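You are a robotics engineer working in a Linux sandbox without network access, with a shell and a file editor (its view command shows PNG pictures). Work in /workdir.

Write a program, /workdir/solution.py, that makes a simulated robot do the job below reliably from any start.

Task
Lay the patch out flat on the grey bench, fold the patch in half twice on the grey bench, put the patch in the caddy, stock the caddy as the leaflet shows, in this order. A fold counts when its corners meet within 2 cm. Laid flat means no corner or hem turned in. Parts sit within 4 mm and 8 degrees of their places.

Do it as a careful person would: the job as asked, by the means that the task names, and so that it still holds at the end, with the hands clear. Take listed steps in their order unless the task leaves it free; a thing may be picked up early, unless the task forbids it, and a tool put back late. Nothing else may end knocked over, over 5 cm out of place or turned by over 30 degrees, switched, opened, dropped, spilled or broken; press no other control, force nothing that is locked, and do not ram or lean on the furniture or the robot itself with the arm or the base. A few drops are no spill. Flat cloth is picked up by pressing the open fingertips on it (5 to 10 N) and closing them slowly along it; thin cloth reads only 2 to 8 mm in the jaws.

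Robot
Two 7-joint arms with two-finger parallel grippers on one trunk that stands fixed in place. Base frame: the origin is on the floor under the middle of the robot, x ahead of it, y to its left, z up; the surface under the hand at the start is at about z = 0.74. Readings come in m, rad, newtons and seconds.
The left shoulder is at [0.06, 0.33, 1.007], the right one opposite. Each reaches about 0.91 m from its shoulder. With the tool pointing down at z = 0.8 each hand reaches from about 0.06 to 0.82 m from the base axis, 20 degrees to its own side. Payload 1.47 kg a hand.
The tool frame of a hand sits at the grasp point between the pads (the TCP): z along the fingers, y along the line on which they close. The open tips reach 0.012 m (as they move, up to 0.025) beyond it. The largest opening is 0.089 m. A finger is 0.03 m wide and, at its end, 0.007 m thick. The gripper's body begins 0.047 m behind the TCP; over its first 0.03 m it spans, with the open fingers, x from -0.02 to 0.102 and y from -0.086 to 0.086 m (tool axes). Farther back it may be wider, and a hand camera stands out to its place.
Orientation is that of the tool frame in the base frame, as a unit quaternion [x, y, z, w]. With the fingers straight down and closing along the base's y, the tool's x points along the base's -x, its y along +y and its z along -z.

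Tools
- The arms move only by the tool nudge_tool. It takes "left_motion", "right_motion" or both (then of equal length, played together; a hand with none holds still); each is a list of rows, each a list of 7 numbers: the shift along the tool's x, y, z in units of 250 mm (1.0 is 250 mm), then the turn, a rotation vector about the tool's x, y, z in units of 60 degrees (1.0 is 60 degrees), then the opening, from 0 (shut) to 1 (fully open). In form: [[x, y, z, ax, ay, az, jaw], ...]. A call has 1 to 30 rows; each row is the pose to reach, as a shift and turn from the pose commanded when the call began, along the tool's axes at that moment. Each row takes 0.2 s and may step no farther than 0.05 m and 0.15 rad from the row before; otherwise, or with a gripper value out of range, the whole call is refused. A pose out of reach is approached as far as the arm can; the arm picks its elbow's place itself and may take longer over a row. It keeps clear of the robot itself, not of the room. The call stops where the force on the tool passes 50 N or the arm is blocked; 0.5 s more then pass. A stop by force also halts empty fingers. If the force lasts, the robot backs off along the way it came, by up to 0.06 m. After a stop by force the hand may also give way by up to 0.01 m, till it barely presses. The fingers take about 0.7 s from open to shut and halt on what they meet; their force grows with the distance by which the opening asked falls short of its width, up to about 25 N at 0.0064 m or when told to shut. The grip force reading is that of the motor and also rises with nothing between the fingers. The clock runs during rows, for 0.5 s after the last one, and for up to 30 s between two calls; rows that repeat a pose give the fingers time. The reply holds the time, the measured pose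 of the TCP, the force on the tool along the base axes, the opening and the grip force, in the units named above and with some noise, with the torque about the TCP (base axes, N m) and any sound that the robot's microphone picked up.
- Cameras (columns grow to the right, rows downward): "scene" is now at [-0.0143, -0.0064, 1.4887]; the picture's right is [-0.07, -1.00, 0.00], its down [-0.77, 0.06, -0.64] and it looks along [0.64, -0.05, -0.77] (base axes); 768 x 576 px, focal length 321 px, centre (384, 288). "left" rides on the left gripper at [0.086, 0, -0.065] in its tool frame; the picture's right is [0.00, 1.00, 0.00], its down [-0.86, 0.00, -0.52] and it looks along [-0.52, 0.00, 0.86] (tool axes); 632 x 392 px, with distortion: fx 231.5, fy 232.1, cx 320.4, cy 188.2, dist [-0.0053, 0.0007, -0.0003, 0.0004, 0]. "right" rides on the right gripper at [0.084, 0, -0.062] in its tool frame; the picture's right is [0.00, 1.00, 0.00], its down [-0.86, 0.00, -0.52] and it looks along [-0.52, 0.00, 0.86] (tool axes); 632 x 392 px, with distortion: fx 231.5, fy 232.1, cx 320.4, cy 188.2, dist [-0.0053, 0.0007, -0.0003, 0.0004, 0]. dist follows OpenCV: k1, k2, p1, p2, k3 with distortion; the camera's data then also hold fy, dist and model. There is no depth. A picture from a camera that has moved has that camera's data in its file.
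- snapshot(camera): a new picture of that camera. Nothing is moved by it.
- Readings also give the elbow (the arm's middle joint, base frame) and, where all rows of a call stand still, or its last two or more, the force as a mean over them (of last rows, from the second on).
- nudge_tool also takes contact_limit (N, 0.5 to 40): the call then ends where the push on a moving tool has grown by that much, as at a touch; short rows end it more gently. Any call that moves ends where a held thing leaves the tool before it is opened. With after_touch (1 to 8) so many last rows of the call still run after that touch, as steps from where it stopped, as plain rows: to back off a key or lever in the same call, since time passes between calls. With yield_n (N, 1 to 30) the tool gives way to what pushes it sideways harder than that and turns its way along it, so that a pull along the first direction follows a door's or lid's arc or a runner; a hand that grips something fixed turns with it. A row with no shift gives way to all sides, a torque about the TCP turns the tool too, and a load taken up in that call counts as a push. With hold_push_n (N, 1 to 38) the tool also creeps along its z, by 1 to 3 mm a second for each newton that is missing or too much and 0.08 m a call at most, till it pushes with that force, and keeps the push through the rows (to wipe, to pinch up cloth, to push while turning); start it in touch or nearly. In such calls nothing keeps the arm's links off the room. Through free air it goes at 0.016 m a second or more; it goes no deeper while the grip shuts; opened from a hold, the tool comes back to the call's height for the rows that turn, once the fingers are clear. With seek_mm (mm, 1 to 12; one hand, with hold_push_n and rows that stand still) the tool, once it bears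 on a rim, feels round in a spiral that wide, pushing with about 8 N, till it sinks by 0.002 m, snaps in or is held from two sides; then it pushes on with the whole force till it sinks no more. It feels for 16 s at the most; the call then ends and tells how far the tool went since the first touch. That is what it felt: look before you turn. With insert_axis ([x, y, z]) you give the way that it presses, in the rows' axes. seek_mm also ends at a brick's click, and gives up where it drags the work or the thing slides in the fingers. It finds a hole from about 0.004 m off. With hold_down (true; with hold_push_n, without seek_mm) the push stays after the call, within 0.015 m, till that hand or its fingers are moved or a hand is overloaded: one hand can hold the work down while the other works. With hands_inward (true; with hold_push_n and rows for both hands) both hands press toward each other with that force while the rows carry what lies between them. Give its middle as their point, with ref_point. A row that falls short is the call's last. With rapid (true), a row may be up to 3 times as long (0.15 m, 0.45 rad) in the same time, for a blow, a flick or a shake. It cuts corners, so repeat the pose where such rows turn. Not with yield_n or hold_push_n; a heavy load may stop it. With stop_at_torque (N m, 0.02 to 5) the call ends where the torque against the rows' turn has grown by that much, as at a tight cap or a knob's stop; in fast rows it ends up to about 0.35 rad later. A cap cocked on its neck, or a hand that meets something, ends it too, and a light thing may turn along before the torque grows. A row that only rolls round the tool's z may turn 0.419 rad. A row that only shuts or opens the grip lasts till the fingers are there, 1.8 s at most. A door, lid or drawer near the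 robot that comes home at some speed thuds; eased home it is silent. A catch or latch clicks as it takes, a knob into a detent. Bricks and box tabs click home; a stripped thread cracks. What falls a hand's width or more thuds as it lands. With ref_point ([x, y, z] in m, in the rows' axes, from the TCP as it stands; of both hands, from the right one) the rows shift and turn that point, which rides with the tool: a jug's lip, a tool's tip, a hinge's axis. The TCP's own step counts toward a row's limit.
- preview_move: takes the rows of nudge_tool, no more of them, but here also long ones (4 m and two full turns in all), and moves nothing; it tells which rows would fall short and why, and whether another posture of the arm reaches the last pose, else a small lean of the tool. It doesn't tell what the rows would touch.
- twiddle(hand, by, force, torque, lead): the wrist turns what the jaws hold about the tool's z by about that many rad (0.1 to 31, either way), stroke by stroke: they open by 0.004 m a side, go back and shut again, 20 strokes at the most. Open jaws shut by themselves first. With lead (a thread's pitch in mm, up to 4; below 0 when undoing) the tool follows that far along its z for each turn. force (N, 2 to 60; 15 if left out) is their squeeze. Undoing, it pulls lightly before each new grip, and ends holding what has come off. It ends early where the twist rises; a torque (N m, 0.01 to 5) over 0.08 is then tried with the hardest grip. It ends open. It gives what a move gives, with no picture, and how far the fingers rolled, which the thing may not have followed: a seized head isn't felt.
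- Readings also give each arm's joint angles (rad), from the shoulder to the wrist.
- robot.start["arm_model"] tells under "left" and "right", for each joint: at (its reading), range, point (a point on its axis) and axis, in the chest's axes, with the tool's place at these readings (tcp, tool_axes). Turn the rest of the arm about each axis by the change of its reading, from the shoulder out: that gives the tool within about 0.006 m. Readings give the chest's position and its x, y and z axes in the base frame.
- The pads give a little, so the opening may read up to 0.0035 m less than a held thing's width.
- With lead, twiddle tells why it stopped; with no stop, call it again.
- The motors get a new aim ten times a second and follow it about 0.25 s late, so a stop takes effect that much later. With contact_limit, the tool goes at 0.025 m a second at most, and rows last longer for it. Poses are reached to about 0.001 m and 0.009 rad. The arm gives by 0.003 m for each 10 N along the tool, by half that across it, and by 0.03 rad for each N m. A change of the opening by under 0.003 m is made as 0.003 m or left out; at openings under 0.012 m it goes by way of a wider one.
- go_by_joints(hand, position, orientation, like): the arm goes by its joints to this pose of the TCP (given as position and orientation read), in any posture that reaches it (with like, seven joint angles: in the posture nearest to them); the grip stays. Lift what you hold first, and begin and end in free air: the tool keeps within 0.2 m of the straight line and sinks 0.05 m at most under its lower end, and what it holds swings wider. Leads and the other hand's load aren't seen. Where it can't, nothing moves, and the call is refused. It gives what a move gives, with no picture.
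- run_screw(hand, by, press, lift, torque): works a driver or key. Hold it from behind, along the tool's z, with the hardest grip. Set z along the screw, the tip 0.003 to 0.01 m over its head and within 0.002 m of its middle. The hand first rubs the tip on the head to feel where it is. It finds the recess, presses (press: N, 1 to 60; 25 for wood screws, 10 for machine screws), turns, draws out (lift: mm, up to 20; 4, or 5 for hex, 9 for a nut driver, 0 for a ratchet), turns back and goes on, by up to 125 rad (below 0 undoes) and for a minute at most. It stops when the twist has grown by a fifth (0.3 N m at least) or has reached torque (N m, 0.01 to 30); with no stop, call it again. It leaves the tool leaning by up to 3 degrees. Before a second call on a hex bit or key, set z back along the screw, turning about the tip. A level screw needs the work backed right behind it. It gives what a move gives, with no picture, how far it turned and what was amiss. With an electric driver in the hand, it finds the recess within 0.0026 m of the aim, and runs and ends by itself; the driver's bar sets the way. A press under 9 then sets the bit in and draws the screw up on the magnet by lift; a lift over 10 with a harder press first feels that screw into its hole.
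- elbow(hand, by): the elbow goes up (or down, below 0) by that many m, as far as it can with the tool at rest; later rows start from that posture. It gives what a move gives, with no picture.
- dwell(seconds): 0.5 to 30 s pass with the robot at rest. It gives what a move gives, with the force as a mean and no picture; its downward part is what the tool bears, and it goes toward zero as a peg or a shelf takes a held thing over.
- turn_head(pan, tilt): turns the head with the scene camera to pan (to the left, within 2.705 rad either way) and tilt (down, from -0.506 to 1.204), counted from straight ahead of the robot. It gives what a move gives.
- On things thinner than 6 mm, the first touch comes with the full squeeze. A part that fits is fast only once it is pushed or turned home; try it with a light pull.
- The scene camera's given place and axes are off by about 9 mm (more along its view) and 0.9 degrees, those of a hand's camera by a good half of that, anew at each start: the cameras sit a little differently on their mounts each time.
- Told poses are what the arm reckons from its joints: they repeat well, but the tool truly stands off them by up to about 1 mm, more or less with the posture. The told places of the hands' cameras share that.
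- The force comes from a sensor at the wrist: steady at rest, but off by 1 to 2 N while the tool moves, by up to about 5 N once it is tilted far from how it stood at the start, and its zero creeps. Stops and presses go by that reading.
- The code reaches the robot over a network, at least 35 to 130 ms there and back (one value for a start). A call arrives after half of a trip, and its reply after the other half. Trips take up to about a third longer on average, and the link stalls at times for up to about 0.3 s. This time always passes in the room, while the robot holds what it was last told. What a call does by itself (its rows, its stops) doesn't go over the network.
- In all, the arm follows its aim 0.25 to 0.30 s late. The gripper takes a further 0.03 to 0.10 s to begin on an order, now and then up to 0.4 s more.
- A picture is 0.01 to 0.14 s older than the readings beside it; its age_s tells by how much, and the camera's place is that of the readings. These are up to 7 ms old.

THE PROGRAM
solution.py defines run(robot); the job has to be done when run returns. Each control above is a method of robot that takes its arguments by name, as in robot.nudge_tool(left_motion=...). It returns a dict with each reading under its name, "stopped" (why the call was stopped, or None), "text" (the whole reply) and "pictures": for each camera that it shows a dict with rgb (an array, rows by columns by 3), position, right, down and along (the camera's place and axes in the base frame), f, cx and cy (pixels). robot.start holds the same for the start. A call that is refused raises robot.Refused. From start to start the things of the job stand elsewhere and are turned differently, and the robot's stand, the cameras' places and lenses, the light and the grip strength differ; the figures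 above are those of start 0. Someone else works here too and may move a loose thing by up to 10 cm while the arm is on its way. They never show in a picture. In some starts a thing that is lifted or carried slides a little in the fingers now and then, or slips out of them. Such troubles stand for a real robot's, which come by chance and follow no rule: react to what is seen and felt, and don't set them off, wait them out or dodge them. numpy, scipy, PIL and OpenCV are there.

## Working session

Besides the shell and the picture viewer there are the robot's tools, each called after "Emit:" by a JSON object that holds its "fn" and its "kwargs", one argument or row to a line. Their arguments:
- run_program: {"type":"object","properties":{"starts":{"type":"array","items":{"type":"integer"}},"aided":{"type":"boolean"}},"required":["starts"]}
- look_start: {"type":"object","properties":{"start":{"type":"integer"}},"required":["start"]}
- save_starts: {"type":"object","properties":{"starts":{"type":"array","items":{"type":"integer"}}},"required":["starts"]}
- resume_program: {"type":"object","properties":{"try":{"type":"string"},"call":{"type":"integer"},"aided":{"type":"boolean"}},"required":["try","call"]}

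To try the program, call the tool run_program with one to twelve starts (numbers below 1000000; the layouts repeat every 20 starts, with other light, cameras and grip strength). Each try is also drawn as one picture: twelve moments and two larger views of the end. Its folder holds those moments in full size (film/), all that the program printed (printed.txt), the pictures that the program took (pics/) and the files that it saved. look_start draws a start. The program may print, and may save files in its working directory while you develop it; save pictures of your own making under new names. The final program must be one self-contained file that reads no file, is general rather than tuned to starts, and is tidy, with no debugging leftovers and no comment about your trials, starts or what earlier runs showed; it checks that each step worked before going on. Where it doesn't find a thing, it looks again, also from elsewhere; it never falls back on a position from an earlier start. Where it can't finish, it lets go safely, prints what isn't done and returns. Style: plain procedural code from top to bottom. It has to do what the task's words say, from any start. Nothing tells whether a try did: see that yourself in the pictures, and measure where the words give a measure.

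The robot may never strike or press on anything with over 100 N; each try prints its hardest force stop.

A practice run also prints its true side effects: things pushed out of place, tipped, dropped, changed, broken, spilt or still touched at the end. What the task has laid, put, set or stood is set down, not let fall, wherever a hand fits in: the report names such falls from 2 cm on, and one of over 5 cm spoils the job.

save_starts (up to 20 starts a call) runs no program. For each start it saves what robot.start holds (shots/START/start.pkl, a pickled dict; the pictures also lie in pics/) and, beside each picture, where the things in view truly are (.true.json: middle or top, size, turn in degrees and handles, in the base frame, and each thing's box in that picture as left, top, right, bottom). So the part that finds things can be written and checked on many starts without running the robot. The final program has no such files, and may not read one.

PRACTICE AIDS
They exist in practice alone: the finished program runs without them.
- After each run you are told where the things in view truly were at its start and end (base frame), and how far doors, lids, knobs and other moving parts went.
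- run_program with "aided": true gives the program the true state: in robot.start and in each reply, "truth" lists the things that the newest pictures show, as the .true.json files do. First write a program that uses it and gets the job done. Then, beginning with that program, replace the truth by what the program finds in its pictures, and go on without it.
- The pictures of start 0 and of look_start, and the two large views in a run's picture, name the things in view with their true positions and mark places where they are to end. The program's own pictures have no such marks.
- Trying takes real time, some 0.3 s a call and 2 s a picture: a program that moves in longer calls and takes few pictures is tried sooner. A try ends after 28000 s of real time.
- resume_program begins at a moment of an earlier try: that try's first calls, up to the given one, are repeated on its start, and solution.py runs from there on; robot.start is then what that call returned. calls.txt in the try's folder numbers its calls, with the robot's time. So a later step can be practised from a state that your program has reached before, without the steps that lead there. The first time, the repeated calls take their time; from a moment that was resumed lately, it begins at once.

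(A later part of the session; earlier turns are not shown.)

Emit:
{"fn": "run_program", "kwargs": {
  "starts": [0,1,3,4,6,7,9,11,13,15,16,17],
  "aided": true
}}

```text
start 0: the program ran to its end; ended at 363 s after 162 calls; force stops 0; side effects: none; picture: runs/030_start0/film.png
truly, at the start (base frame, m): patch middle [0.494, 0.177, 0.756], its own corners [[0.485, 0.185, 0.741], [0.413, 0.145, 0.766], [0.468, 0.237, 0.756], [0.613, 0.271, 0.742]], 25% lying open; grey bench top [0.675, -0.05, 0.74], turned -90.0 degrees; caddy top [0.493, -0.38, 0.746], turned -90.0 degrees; eyelet tin middle [0.5, -0.199, 0.76], turned 160.0 degrees; needle case middle [0.546, 0.004, 0.771], turned 176.0 degrees; twine spool middle [0.394, -0.042, 0.768], turned -51.0 degrees; beeswax block middle [0.393, 0.045, 0.761], turned 118.0 degrees; pole splint middle [0.388, -0.172, 0.773], turned -68.0 degrees; seam sealer bottle middle [0.526, -0.126, 0.775], turned -56.0 degrees; patch tape roll middle [0.643, -0.086, 0.755], turned -87.0 degrees; caddy middle [0.525, -0.38, 0.762], turned -90.0 degrees
truly, at the end (base frame, m): patch middle [0.574, 0.274, 0.744], its own corners [[0.393, 0.156, 0.743], [0.69, 0.104, 0.762], [0.593, 0.385, 0.745], [0.519, 0.358, 0.741]], 73% lying open; grey bench top [0.675, -0.05, 0.74], turned -90.0 degrees; caddy top [0.493, -0.38, 0.746], turned -90.0 degrees; eyelet tin middle [0.5, -0.199, 0.76], turned 160.0 degrees; needle case middle [0.546, 0.004, 0.771], turned 176.0 degrees; twine spool middle [0.394, -0.042, 0.768], turned -51.0 degrees; beeswax block middle [0.393, 0.045, 0.761], turned 118.0 degrees; pole splint middle [0.388, -0.172, 0.773], turned -68.0 degrees; seam sealer bottle middle [0.526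, -0.126, 0.775], turned -56.0 degrees; patch tape roll middle [0.643, -0.086, 0.755], turned -87.0 degrees; caddy middle [0.525, -0.38, 0.762], turned -90.0 degrees
flat False 0.73 362.4

start 1: the program ran to its end; ended at 342 s after 164 calls; force stops 0; side effects: none; picture: runs/030_start1/film.png
truly, at the start (base frame, m): patch middle [0.472, 0.204, 0.758], its own corners [[0.459, 0.22, 0.741], [0.395, 0.153, 0.761], [0.431, 0.243, 0.76], [0.558, 0.289, 0.741]], 24% lying open; grey bench top [0.625, -0.1, 0.74], turned -90.0 degrees; caddy top [0.443, -0.43, 0.746], turned -90.0 degrees; eyelet tin middle [0.288, -0.298, 0.76], turned -111.0 degrees; needle case middle [0.478, -0.045, 0.771], turned 81.0 degrees; twine spool middle [0.316, -0.188, 0.768], turned 140.0 degrees; beeswax block middle [0.519, -0.195, 0.761], turned -178.0 degrees; pole splint middle [0.464, -0.13, 0.773], turned -53.0 degrees; seam sealer bottle middle [0.651, -0.198, 0.775], turned -32.0 degrees; patch tape roll middle [0.427, -0.191, 0.755], turned -143.0 degrees; caddy middle [0.475, -0.43, 0.762], turned -90.0 degrees; leaflet middle [0.804, -0.177, 0.873], turned -85.0 degrees
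truly, at the end (base frame, m): patch middle [0.467, -0.419, 0.757], its own corners [[0.438, -0.504, 0.747], [0.388, -0.481, 0.747], [0.381, -0.468, 0.755], [0.394, -0.48, 0.748]], 26% lying open; grey bench top [0.625, -0.1, 0.74], turned -90.0 degrees; caddy top [0.443, -0.43, 0.746], turned -90.0 degrees; eyelet tin middle [0.288, -0.298, 0.76], turned -111.0 degrees; needle case middle [0.478, -0.045, 0.771], turned 81.0 degrees; twine spool middle [0.316, -0.188, 0.768], turned 140.0 degrees; beeswax block middle [0.519, -0.195, 0.761], turned -178.0 degrees; pole splint middle [0.464, -0.13, 0.773], turned -53.0 degrees; seam sealer bottle middle [0.651, -0.198, 0.775], turned -32.0 degrees; patch tape roll middle [0.427, -0.191, 0.755], turned -143.0 degrees; caddy middle [0.475, -0.43, 0.762], turned -90.0 degrees
flat True 0.99 220.2

start 3: the program ran to its end; ended at 266 s after 127 calls; force stops 0; side effects: none; picture: runs/030_start3/film.png
truly, at the start (base frame, m): patch middle [0.492, 0.155, 0.759], its own corners [[0.48, 0.151, 0.741], [0.395, 0.117, 0.764], [0.461, 0.209, 0.764], [0.607, 0.175, 0.751]], 24% lying open; grey bench top [0.675, -0.15, 0.74], turned -90.0 degrees; caddy top [0.493, -0.48, 0.746], turned -90.0 degrees; eyelet tin middle [0.601, -0.311, 0.76], turned 18.0 degrees; needle case middle [0.576, -0.253, 0.771], turned -139.0 degrees; twine spool middle [0.338, -0.366, 0.768], turned -49.0 degrees; beeswax block middle [0.352, -0.269, 0.761], turned 2.0 degrees; pole splint middle [0.417, -0.242, 0.773], turned -124.0 degrees; seam sealer bottle middle [0.605, -0.166, 0.775], turned -92.0 degrees; patch tape roll middle [0.505, -0.233, 0.755], turned -34.0 degrees; caddy middle [0.525, -0.48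, 0.762], turned -90.0 degrees; leaflet middle [0.835, -0.435, 0.873], turned -103.0 degrees
truly, at the end (base frame, m): patch middle [0.543, -0.37, 0.762], its own corners [[0.439, -0.517, 0.747], [0.576, -0.398, 0.747], [0.543, -0.165, 0.741], [0.602, -0.403, 0.763]], 34% lying open; grey bench top [0.675, -0.15, 0.74], turned -90.0 degrees; caddy top [0.493, -0.48, 0.746], turned -90.0 degrees; eyelet tin middle [0.601, -0.311, 0.76], turned 18.0 degrees; needle case middle [0.576, -0.286, 0.751], turned 175.0 degrees; twine spool middle [0.338, -0.366, 0.768], turned -49.0 degrees; beeswax block middle [0.352, -0.269, 0.761], turned 2.0 degrees; pole splint middle [0.417, -0.242, 0.773], turned -124.0 degrees; seam sealer bottle middle [0.605, -0.166, 0.775], turned -92.0 degrees; patch tape roll middle [0.505, -0.233, 0.755], turned -34.0 degrees; caddy middle [0.525, -0.48, 0.762], turned -90.0 degrees; leaflet middle [0.835, -0.435, 0.873], turned -103.0 degrees
flat True 0.97 133.7

start 4: the program ran to its end; ended at 459 s after 215 calls; force stops 0; side effects: none; picture: runs/030_start4/film.png
truly, at the start (base frame, m): patch middle [0.528, 0.185, 0.758], its own corners [[0.528, 0.189, 0.741], [0.459, 0.133, 0.754], [0.498, 0.233, 0.784], [0.603, 0.302, 0.741]], 23% lying open; grey bench top [0.625, -0.05, 0.74], turned -90.0 degrees; caddy top [0.443, -0.38, 0.746], turned -90.0 degrees; eyelet tin middle [0.691, -0.098, 0.76], turned 45.0 degrees; needle case middle [0.619, -0.052, 0.771], turned -26.0 degrees; twine spool middle [0.584, 0.004, 0.768], turned -85.0 degrees; beeswax block middle [0.433, -0.172, 0.761], turned 9.0 degrees; pole splint middle [0.511, -0.221, 0.773], turned -88.0 degrees; seam sealer bottle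 middle [0.305, -0.095, 0.775], turned -106.0 degrees; patch tape roll middle [0.631, -0.184, 0.755], turned 83.0 degrees; caddy middle [0.475, -0.38, 0.762], turned -90.0 degrees
truly, at the end (base frame, m): patch middle [0.51, -0.319, 0.765], its own corners [[0.513, -0.234, 0.784], [0.569, -0.203, 0.741], [0.493, -0.359, 0.747], [0.383, -0.405, 0.747]], 31% lying open; grey bench top [0.625, -0.05, 0.74], turned -90.0 degrees; caddy top [0.443, -0.38, 0.746], turned -90.0 degrees; eyelet tin middle [0.691, -0.098, 0.76], turned 45.0 degrees; needle case middle [0.619, -0.052, 0.771], turned -26.0 degrees; twine spool middle [0.584, 0.004, 0.768], turned -85.0 degrees; beeswax block middle [0.433, -0.172, 0.761], turned 9.0 degrees; pole splint middle [0.551, -0.203, 0.748], turned 73.0 degrees; seam sealer bottle middle [0.305, -0.095, 0.775], turned -106.0 degrees; patch tape roll middle [0.631, -0.184, 0.755], turned 83.0 degrees; caddy middle [0.475, -0.38, 0.762], turned -90.0 degrees
flat True 0.99 319.1

start 6: the program ran to its end; ended at 461 s after 204 calls; force stops 0; side effects: none; picture: runs/030_start6/film.png
truly, at the start (base frame, m): patch middle [0.402, 0.377, 0.758], its own corners [[0.411, 0.371, 0.741], [0.358, 0.282, 0.761], [0.35, 0.399, 0.791], [0.475, 0.485, 0.741]], 24% lying open; grey bench top [0.575, 0.05, 0.74], turned -90.0 degrees; caddy top [0.393, -0.28, 0.746], turned -90.0 degrees; eyelet tin middle [0.24, -0.136, 0.76], turned 0.0 degrees; needle case middle [0.37, -0.034, 0.771], turned 168.0 degrees; twine spool middle [0.42, -0.054, 0.768], turned -62.0 degrees; beeswax block middle [0.535, -0.014, 0.761], turned -37.0 degrees; pole splint middle [0.313, -0.109, 0.773], turned -93.0 degrees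; seam sealer bottle middle [0.26, -0.08, 0.775], turned 42.0 degrees; patch tape roll middle [0.352, 0.079, 0.755], turned 28.0 degrees; caddy middle [0.425, -0.28, 0.762], turned -90.0 degrees; leaflet middle [0.796, -0.137, 0.873], turned -84.0 degrees
truly, at the end (base frame, m): patch middle [0.429, -0.245, 0.758], its own corners [[0.339, -0.347, 0.747], [0.343, -0.328, 0.747], [0.428, -0.309, 0.749], [0.428, -0.291, 0.755]], 31% lying open; grey bench top [0.575, 0.05, 0.74], turned -90.0 degrees; caddy top [0.393, -0.28, 0.746], turned -90.0 degrees; eyelet tin middle [0.24, -0.136, 0.76], turned 0.0 degrees; needle case middle [0.37, -0.034, 0.771], turned 168.0 degrees; twine spool middle [0.42, -0.054, 0.768], turned -62.0 degrees; beeswax block middle [0.535, -0.014, 0.761], turned -37.0 degrees; pole splint middle [0.313, -0.109, 0.773], turned -93.0 degrees; seam sealer bottle middle [0.26, -0.08, 0.775], turned 42.0 degrees; patch tape roll middle [0.352, 0.079, 0.755], turned 28.0 degrees; caddy middle [0.425, -0.28, 0.762], turned -90.0 degrees
flat True 0.99 337.4

start 7: the program ran to its end; ended at 368 s after 172 calls; force stops 0; side effects: none; picture: runs/030_start7/film.png
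truly, at the start (base frame, m): patch middle [0.401, 0.213, 0.762], its own corners [[0.393, 0.223, 0.741], [0.321, 0.15, 0.772], [0.363, 0.206, 0.804], [0.527, 0.302, 0.742]], 23% lying open; grey bench top [0.575, -0.05, 0.74], turned -90.0 degrees; caddy top [0.393, -0.38, 0.746], turned -90.0 degrees; eyelet tin middle [0.521, -0.182, 0.76], turned 57.0 degrees; needle case middle [0.413, -0.069, 0.771], turned -149.0 degrees; twine spool middle [0.338, -0.131, 0.768], turned 158.0 degrees; beeswax block middle [0.289, 0.02, 0.761], turned 22.0 degrees; pole splint middle [0.343, -0.209, 0.773], turned -75.0 degrees; seam sealer bottle middle [0.46, -0.141, 0.775], turned 117.0 degrees; patch tape roll middle [0.49, -0.049, 0.755], turned -45.0 degrees; caddy middle [0.425, -0.38, 0.762], turned -90.0 degrees; leaflet middle [0.778, -0.34, 0.873], turned -86.0 degrees
truly, at the end (base frame, m): patch middle [0.394, -0.359, 0.756], its own corners [[0.337, -0.429, 0.748], [0.3, -0.364, 0.748], [0.381, -0.376, 0.747], [0.339, -0.447, 0.747]], 27% lying open; grey bench top [0.575, -0.05, 0.74], turned -90.0 degrees; caddy top [0.393, -0.38, 0.746], turned -90.0 degrees; eyelet tin middle [0.521, -0.182, 0.76], turned 57.0 degrees; needle case middle [0.413, -0.069, 0.771], turned -149.0 degrees; twine spool middle [0.338, -0.131, 0.768], turned 158.0 degrees; beeswax block middle [0.289, 0.02, 0.761], turned 22.0 degrees; pole splint middle [0.343, -0.209, 0.773], turned -75.0 degrees; seam sealer bottle middle [0.46, -0.141, 0.775], turned 117.0 degrees; patch tape roll middle [0.49, -0.049, 0.755], turned -45.0 degrees; caddy middle [0.425, -0.38, 0.762], turned -90.0 degrees
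flat True 0.97 227.1

start 9: the program crashed; ended at 389 s after 177 calls; force stops 0; side effects: none; picture: runs/030_start9/film.png
truly, at the start (base frame, m): patch middle [0.406, 0.264, 0.759], its own corners [[0.398, 0.271, 0.741], [0.368, 0.184, 0.755], [0.359, 0.314, 0.773], [0.427, 0.409, 0.741]], 24% lying open; grey bench top [0.625, -0.05, 0.74], turned -90.0 degrees; caddy top [0.443, -0.38, 0.746], turned -90.0 degrees; eyelet tin middle [0.615, -0.056, 0.76], turned 145.0 degrees; needle case middle [0.42, 0.044, 0.771], turned 37.0 degrees; twine spool middle [0.404, -0.03, 0.768], turned -22.0 degrees; beeswax block middle [0.299, -0.21, 0.761], turned 158.0 degrees; pole splint middle [0.358, -0.161, 0.773], turned -117.0 degrees; seam sealer bottle middle [0.434, -0.173, 0.775], turned 110.0 degrees; patch tape roll middle [0.517, -0.2, 0.755], turned 145.0 degrees; caddy middle [0.475, -0.38, 0.762], turned -90.0 degrees
truly, at the end (base frame, m): patch middle [0.47, 0.281, 0.743], its own corners [[0.645, 0.271, 0.742], [0.621, 0.278, 0.749], [0.358, 0.153, 0.741], [0.362, 0.138, 0.741]], 51% lying open; grey bench top [0.625, -0.05, 0.74], turned -90.0 degrees; caddy top [0.443, -0.38, 0.746], turned -90.0 degrees; eyelet tin middle [0.615, -0.056, 0.76], turned 145.0 degrees; needle case middle [0.42, 0.044, 0.771], turned 37.0 degrees; twine spool middle [0.404, -0.03, 0.768], turned -22.0 degrees; beeswax block middle [0.299, -0.21, 0.761], turned 158.0 degrees; pole splint middle [0.358, -0.161, 0.773], turned -117.0 degrees; seam sealer bottle middle [0.434, -0.173, 0.775], turned 110.0 degrees; patch tape roll middle [0.517, -0.2, 0.755], turned 145.0 degrees
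flat True 0.98 354.5
Traceback (most recent call last):
  File "solution.py", line 791, in run
    o=first_fold(robot,o); gaps(robot,'fold1'); shape('STRIP',o)
  File "solution.py", line 699, in first_fold
    return fold_over(robot, right + inward + back, left - inward + back, (line, line), 0.038, 7, crease, turn, unit(turn + 90), 0.155)
  File "solution.py", line 681, in fold_over
    return see_patch(robot, crease - way * length / 2)
  File "solution.py", line 352, in see_patch
    tidy_posture(robot, "left")
    ~~~~~~~~~~~~^^^^^^^^^^^^^^^
  File "solution.py", line 106, in tidy_posture
    settle_posture(robot, hand, state["pose"][hand])
    ~~~~~~~~~~~~~~^^^^^^^^^^^^^^^^^^^^^^^^^^^^^^^^^^
  File "solution.py", line 96, in settle_posture
    state["reading"] = robot.go_by_joints(hand=hand, position=[float(v) for v in p[:3]],
                       ~~~~~~~~~~~~~~~~~~^^^^^^^^^^^^^^^^^^^^^^^^^^^^^^^^^^^^^^^^^^^^^^^
Refused: it found no way there; nothing moved

start 11: the program ran to its end; ended at 309 s after 150 calls; force stops 0; side effects: none; picture: runs/030_start11/film.png
truly, at the start (base frame, m): patch middle [0.444, 0.194, 0.76], its own corners [[0.441, 0.196, 0.741], [0.364, 0.146, 0.755], [0.396, 0.167, 0.787], [0.564, 0.295, 0.741]], 24% lying open; grey bench top [0.575, -0.15, 0.74], turned -90.0 degrees; caddy top [0.393, -0.48, 0.746], turned -90.0 degrees; eyelet tin middle [0.277, -0.131, 0.76], turned 49.0 degrees; needle case middle [0.423, -0.077, 0.771], turned 100.0 degrees; twine spool middle [0.448, -0.17, 0.768], turned 146.0 degrees; beeswax block middle [0.414, -0.227, 0.761], turned 179.0 degrees; pole splint middle [0.356, -0.301, 0.773], turned -98.0 degrees; seam sealer bottle middle [0.54, -0.203, 0.775],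 turned 168.0 degrees; patch tape roll middle [0.436, -0.296, 0.755], turned 93.0 degrees; leaflet middle [0.728, -0.293, 0.873], turned -101.0 degrees; caddy middle [0.425, -0.48, 0.762], turned -90.0 degrees
truly, at the end (base frame, m): patch middle [0.4, -0.464, 0.759], its own corners [[0.36, -0.509, 0.747], [0.325, -0.539, 0.747], [0.284, -0.483, 0.747], [0.363, -0.468, 0.75]], 26% lying open; grey bench top [0.575, -0.15, 0.74], turned -90.0 degrees; caddy top [0.393, -0.48, 0.746], turned -90.0 degrees; eyelet tin middle [0.277, -0.131, 0.76], turned 49.0 degrees; needle case middle [0.423, -0.077, 0.771], turned 100.0 degrees; twine spool middle [0.448, -0.17, 0.768], turned 146.0 degrees; beeswax block middle [0.414, -0.227, 0.761], turned 179.0 degrees; pole splint middle [0.356, -0.301, 0.773], turned -98.0 degrees; seam sealer bottle middle [0.54, -0.203, 0.775], turned 168.0 degrees; patch tape roll middle [0.436, -0.296, 0.755], turned 93.0 degrees; caddy middle [0.425, -0.48, 0.762], turned -90.0 degrees; leaflet middle [0.728, -0.293, 0.873], turned -101.0 degrees
flat True 0.98 173.6

start 13: the program ran to its end; ended at 421 s after 192 calls; force stops 0; side effects: none; picture: runs/030_start13/film.png
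truly, at the start (base frame, m): patch middle [0.399, 0.217, 0.761], its own corners [[0.392, 0.224, 0.741], [0.305, 0.184, 0.765], [0.371, 0.26, 0.779], [0.515, 0.257, 0.741]], 24% lying open; grey bench top [0.575, 0.0, 0.74], turned -90.0 degrees; caddy top [0.393, -0.33, 0.746], turned -90.0 degrees; eyelet tin middle [0.494, -0.089, 0.76], turned -5.0 degrees; needle case middle [0.244, -0.222, 0.771], turned -126.0 degrees; twine spool middle [0.429, -0.045, 0.768], turned 169.0 degrees; beeswax block middle [0.52, 0.0, 0.761], turned -120.0 degrees; pole splint middle [0.409, -0.095, 0.773], turned -65.0 degrees; seam sealer bottle middle [0.473, 0.089, 0.775], turned 14.0 degrees; patch tape roll middle [0.271, -0.009, 0.755], turned 24.0 degrees; caddy middle [0.425, -0.33, 0.762], turned -90.0 degrees; leaflet middle [0.754, -0.185, 0.873], turned -96.0 degrees
truly, at the end (base frame, m): patch middle [0.398, -0.303, 0.761], its own corners [[0.338, -0.281, 0.747], [0.355, -0.342, 0.749], [0.423, -0.353, 0.747], [0.334, -0.368, 0.756]], 21% lying open; grey bench top [0.575, 0.0, 0.74], turned -90.0 degrees; caddy top [0.393, -0.33, 0.746], turned -90.0 degrees; eyelet tin middle [0.494, -0.089, 0.76], turned -5.0 degrees; needle case middle [0.244, -0.222, 0.771], turned -126.0 degrees; twine spool middle [0.429, -0.045, 0.768], turned 169.0 degrees; beeswax block middle [0.52, 0.0, 0.761], turned -120.0 degrees; pole splint middle [0.409, -0.095, 0.773], turned -65.0 degrees; seam sealer bottle middle [0.473, 0.089, 0.775], turned 14.0 degrees; patch tape roll middle [0.271, -0.009, 0.755], turned 24.0 degrees; caddy middle [0.425, -0.33, 0.762], turned -90.0 degrees
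flat True 0.99 282.6

start 15: the program ran to its end; ended at 438 s after 211 calls; force stops 0; side effects: none; picture: runs/030_start15/film.png
truly, at the start (base frame, m): patch middle [0.435, 0.308, 0.756], its own corners [[0.423, 0.312, 0.741], [0.374, 0.236, 0.745], [0.407, 0.377, 0.761], [0.5, 0.443, 0.741]], 25% lying open; grey bench top [0.575, -0.05, 0.74], turned -90.0 degrees; caddy top [0.393, -0.38, 0.746], turned -90.0 degrees; eyelet tin middle [0.535, -0.107, 0.76], turned -13.0 degrees; needle case middle [0.405, -0.035, 0.771], turned 114.0 degrees; twine spool middle [0.271, -0.088, 0.768], turned 7.0 degrees; beeswax block middle [0.352, 0.025, 0.761], turned -43.0 degrees; pole splint middle [0.414, -0.08, 0.773], turned -71.0 degrees; seam sealer bottle middle [0.486, 0.025, 0.775], turned -8.0 degrees; patch tape roll middle [0.538, -0.199, 0.755], turned -33.0 degrees; caddy middle [0.425, -0.38, 0.762], turned -90.0 degrees; leaflet middle [0.726, -0.319, 0.873], turned -79.0 degrees
truly, at the end (base frame, m): patch middle [0.395, -0.36, 0.757], its own corners [[0.331, -0.412, 0.747], [0.335, -0.418, 0.747], [0.346, -0.395, 0.747], [0.31, -0.382, 0.747]], 25% lying open; grey bench top [0.575, -0.05, 0.74], turned -90.0 degrees; caddy top [0.393, -0.38, 0.746], turned -90.0 degrees; eyelet tin middle [0.535, -0.107, 0.76], turned -13.0 degrees; needle case middle [0.405, -0.035, 0.771], turned 114.0 degrees; twine spool middle [0.271, -0.088, 0.768], turned 7.0 degrees; beeswax block middle [0.352, 0.025, 0.761], turned -43.0 degrees; pole splint middle [0.414, -0.08, 0.773], turned -71.0 degrees; seam sealer bottle middle [0.486, 0.025, 0.775], turned -8.0 degrees; patch tape roll middle [0.538, -0.199, 0.755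], turned -33.0 degrees; caddy middle [0.425, -0.38, 0.762], turned -90.0 degrees; leaflet middle [0.726, -0.319, 0.873], turned -79.0 degrees
flat True 0.98 312.2

start 16: the program ran to its end; ended at 425 s after 188 calls; force stops 0; side effects: none; picture: runs/030_start16/film.png
truly, at the start (base frame, m): patch middle [0.47, 0.207, 0.758], its own corners [[0.459, 0.217, 0.741], [0.411, 0.141, 0.752], [0.433, 0.258, 0.758], [0.534, 0.342, 0.741]], 24% lying open; grey bench top [0.625, -0.15, 0.74], turned -90.0 degrees; caddy top [0.443, -0.48, 0.746], turned -90.0 degrees; eyelet tin middle [0.555, -0.276, 0.76], turned -36.0 degrees; needle case middle [0.381, -0.243, 0.771], turned -18.0 degrees; twine spool middle [0.42, -0.147, 0.768], turned 122.0 degrees; beeswax block middle [0.459, -0.257, 0.761], turned -141.0 degrees; pole splint middle [0.496, -0.181, 0.773], turned -119.0 degrees; seam sealer bottle middle [0.363, -0.186, 0.775], turned -18.0 degrees; patch tape roll middle [0.547, -0.116, 0.755], turned -18.0 degrees; caddy middle [0.475, -0.48, 0.762], turned -90.0 degrees; leaflet middle [0.785, -0.22, 0.873], turned -103.0 degrees
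truly, at the end (base frame, m): patch middle [0.454, 0.195, 0.744], its own corners [[0.591, 0.315, 0.741], [0.523, 0.043, 0.743], [0.305, 0.05, 0.741], [0.35, 0.328, 0.741]], 80% lying open; grey bench top [0.625, -0.15, 0.74], turned -90.0 degrees; caddy top [0.443, -0.48, 0.746], turned -90.0 degrees; eyelet tin middle [0.555, -0.276, 0.76], turned -36.0 degrees; needle case middle [0.381, -0.243, 0.771], turned -18.0 degrees; twine spool middle [0.42, -0.147, 0.768], turned 122.0 degrees; beeswax block middle [0.459, -0.257, 0.761], turned -141.0 degrees; pole splint middle [0.496, -0.181, 0.773], turned -119.0 degrees; seam sealer bottle middle [0.363, -0.186, 0.775], turned -18.0 degrees; patch tape roll middle [0.547, -0.116, 0.755], turned -18.0 degrees; caddy middle [0.475, -0.48, 0.762], turned -90.0 degrees
flat False 0.8 425.3

start 17: the program ran to its end; ended at 283 s after 136 calls; force stops 0; side effects: none; picture: runs/030_start17/film.png
truly, at the start (base frame, m): patch middle [0.392, 0.157, 0.759], its own corners [[0.391, 0.142, 0.741], [0.352, 0.071, 0.767], [0.338, 0.173, 0.792], [0.431, 0.306, 0.741]], 24% lying open; grey bench top [0.575, -0.15, 0.74], turned -90.0 degrees; caddy top [0.393, -0.48, 0.746], turned -90.0 degrees; eyelet tin middle [0.405, -0.257, 0.76], turned -13.0 degrees; needle case middle [0.47, -0.227, 0.771], turned 173.0 degrees; twine spool middle [0.283, -0.176, 0.768], turned 17.0 degrees; beeswax block middle [0.371, -0.127, 0.761], turned 126.0 degrees; pole splint middle [0.346, -0.301, 0.773], turned -128.0 degrees; seam sealer bottle middle [0.514, -0.17, 0.775], turned 88.0 degrees; patch tape roll middle [0.323, -0.24, 0.755], turned -37.0 degrees; caddy middle [0.425, -0.48, 0.762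], turned -90.0 degrees; leaflet middle [0.737, -0.36, 0.873], turned -88.0 degrees
truly, at the end (base frame, m): patch middle [0.409, -0.464, 0.755], its own corners [[0.333, -0.546, 0.747], [0.342, -0.512, 0.795], [0.446, -0.552, 0.747], [0.374, -0.516, 0.749]], 28% lying open; grey bench top [0.575, -0.15, 0.74], turned -90.0 degrees; caddy top [0.393, -0.48, 0.746], turned -90.0 degrees; eyelet tin middle [0.405, -0.257, 0.76], turned -13.0 degrees; needle case middle [0.47, -0.227, 0.771], turned 173.0 degrees; twine spool middle [0.283, -0.176, 0.768], turned 17.0 degrees; beeswax block middle [0.371, -0.127, 0.761], turned 126.0 degrees; pole splint middle [0.346, -0.301, 0.773], turned -128.0 degrees; seam sealer bottle middle [0.514, -0.17, 0.775], turned 88.0 degrees; patch tape roll middle [0.323, -0.24, 0.755], turned -37.0 degrees; caddy middle [0.425, -0.48, 0.762], turned -90.0 degrees; leaflet middle [0.737, -0.36, 0.873], turned -88.0 degrees
flat True 0.98 177.7
```

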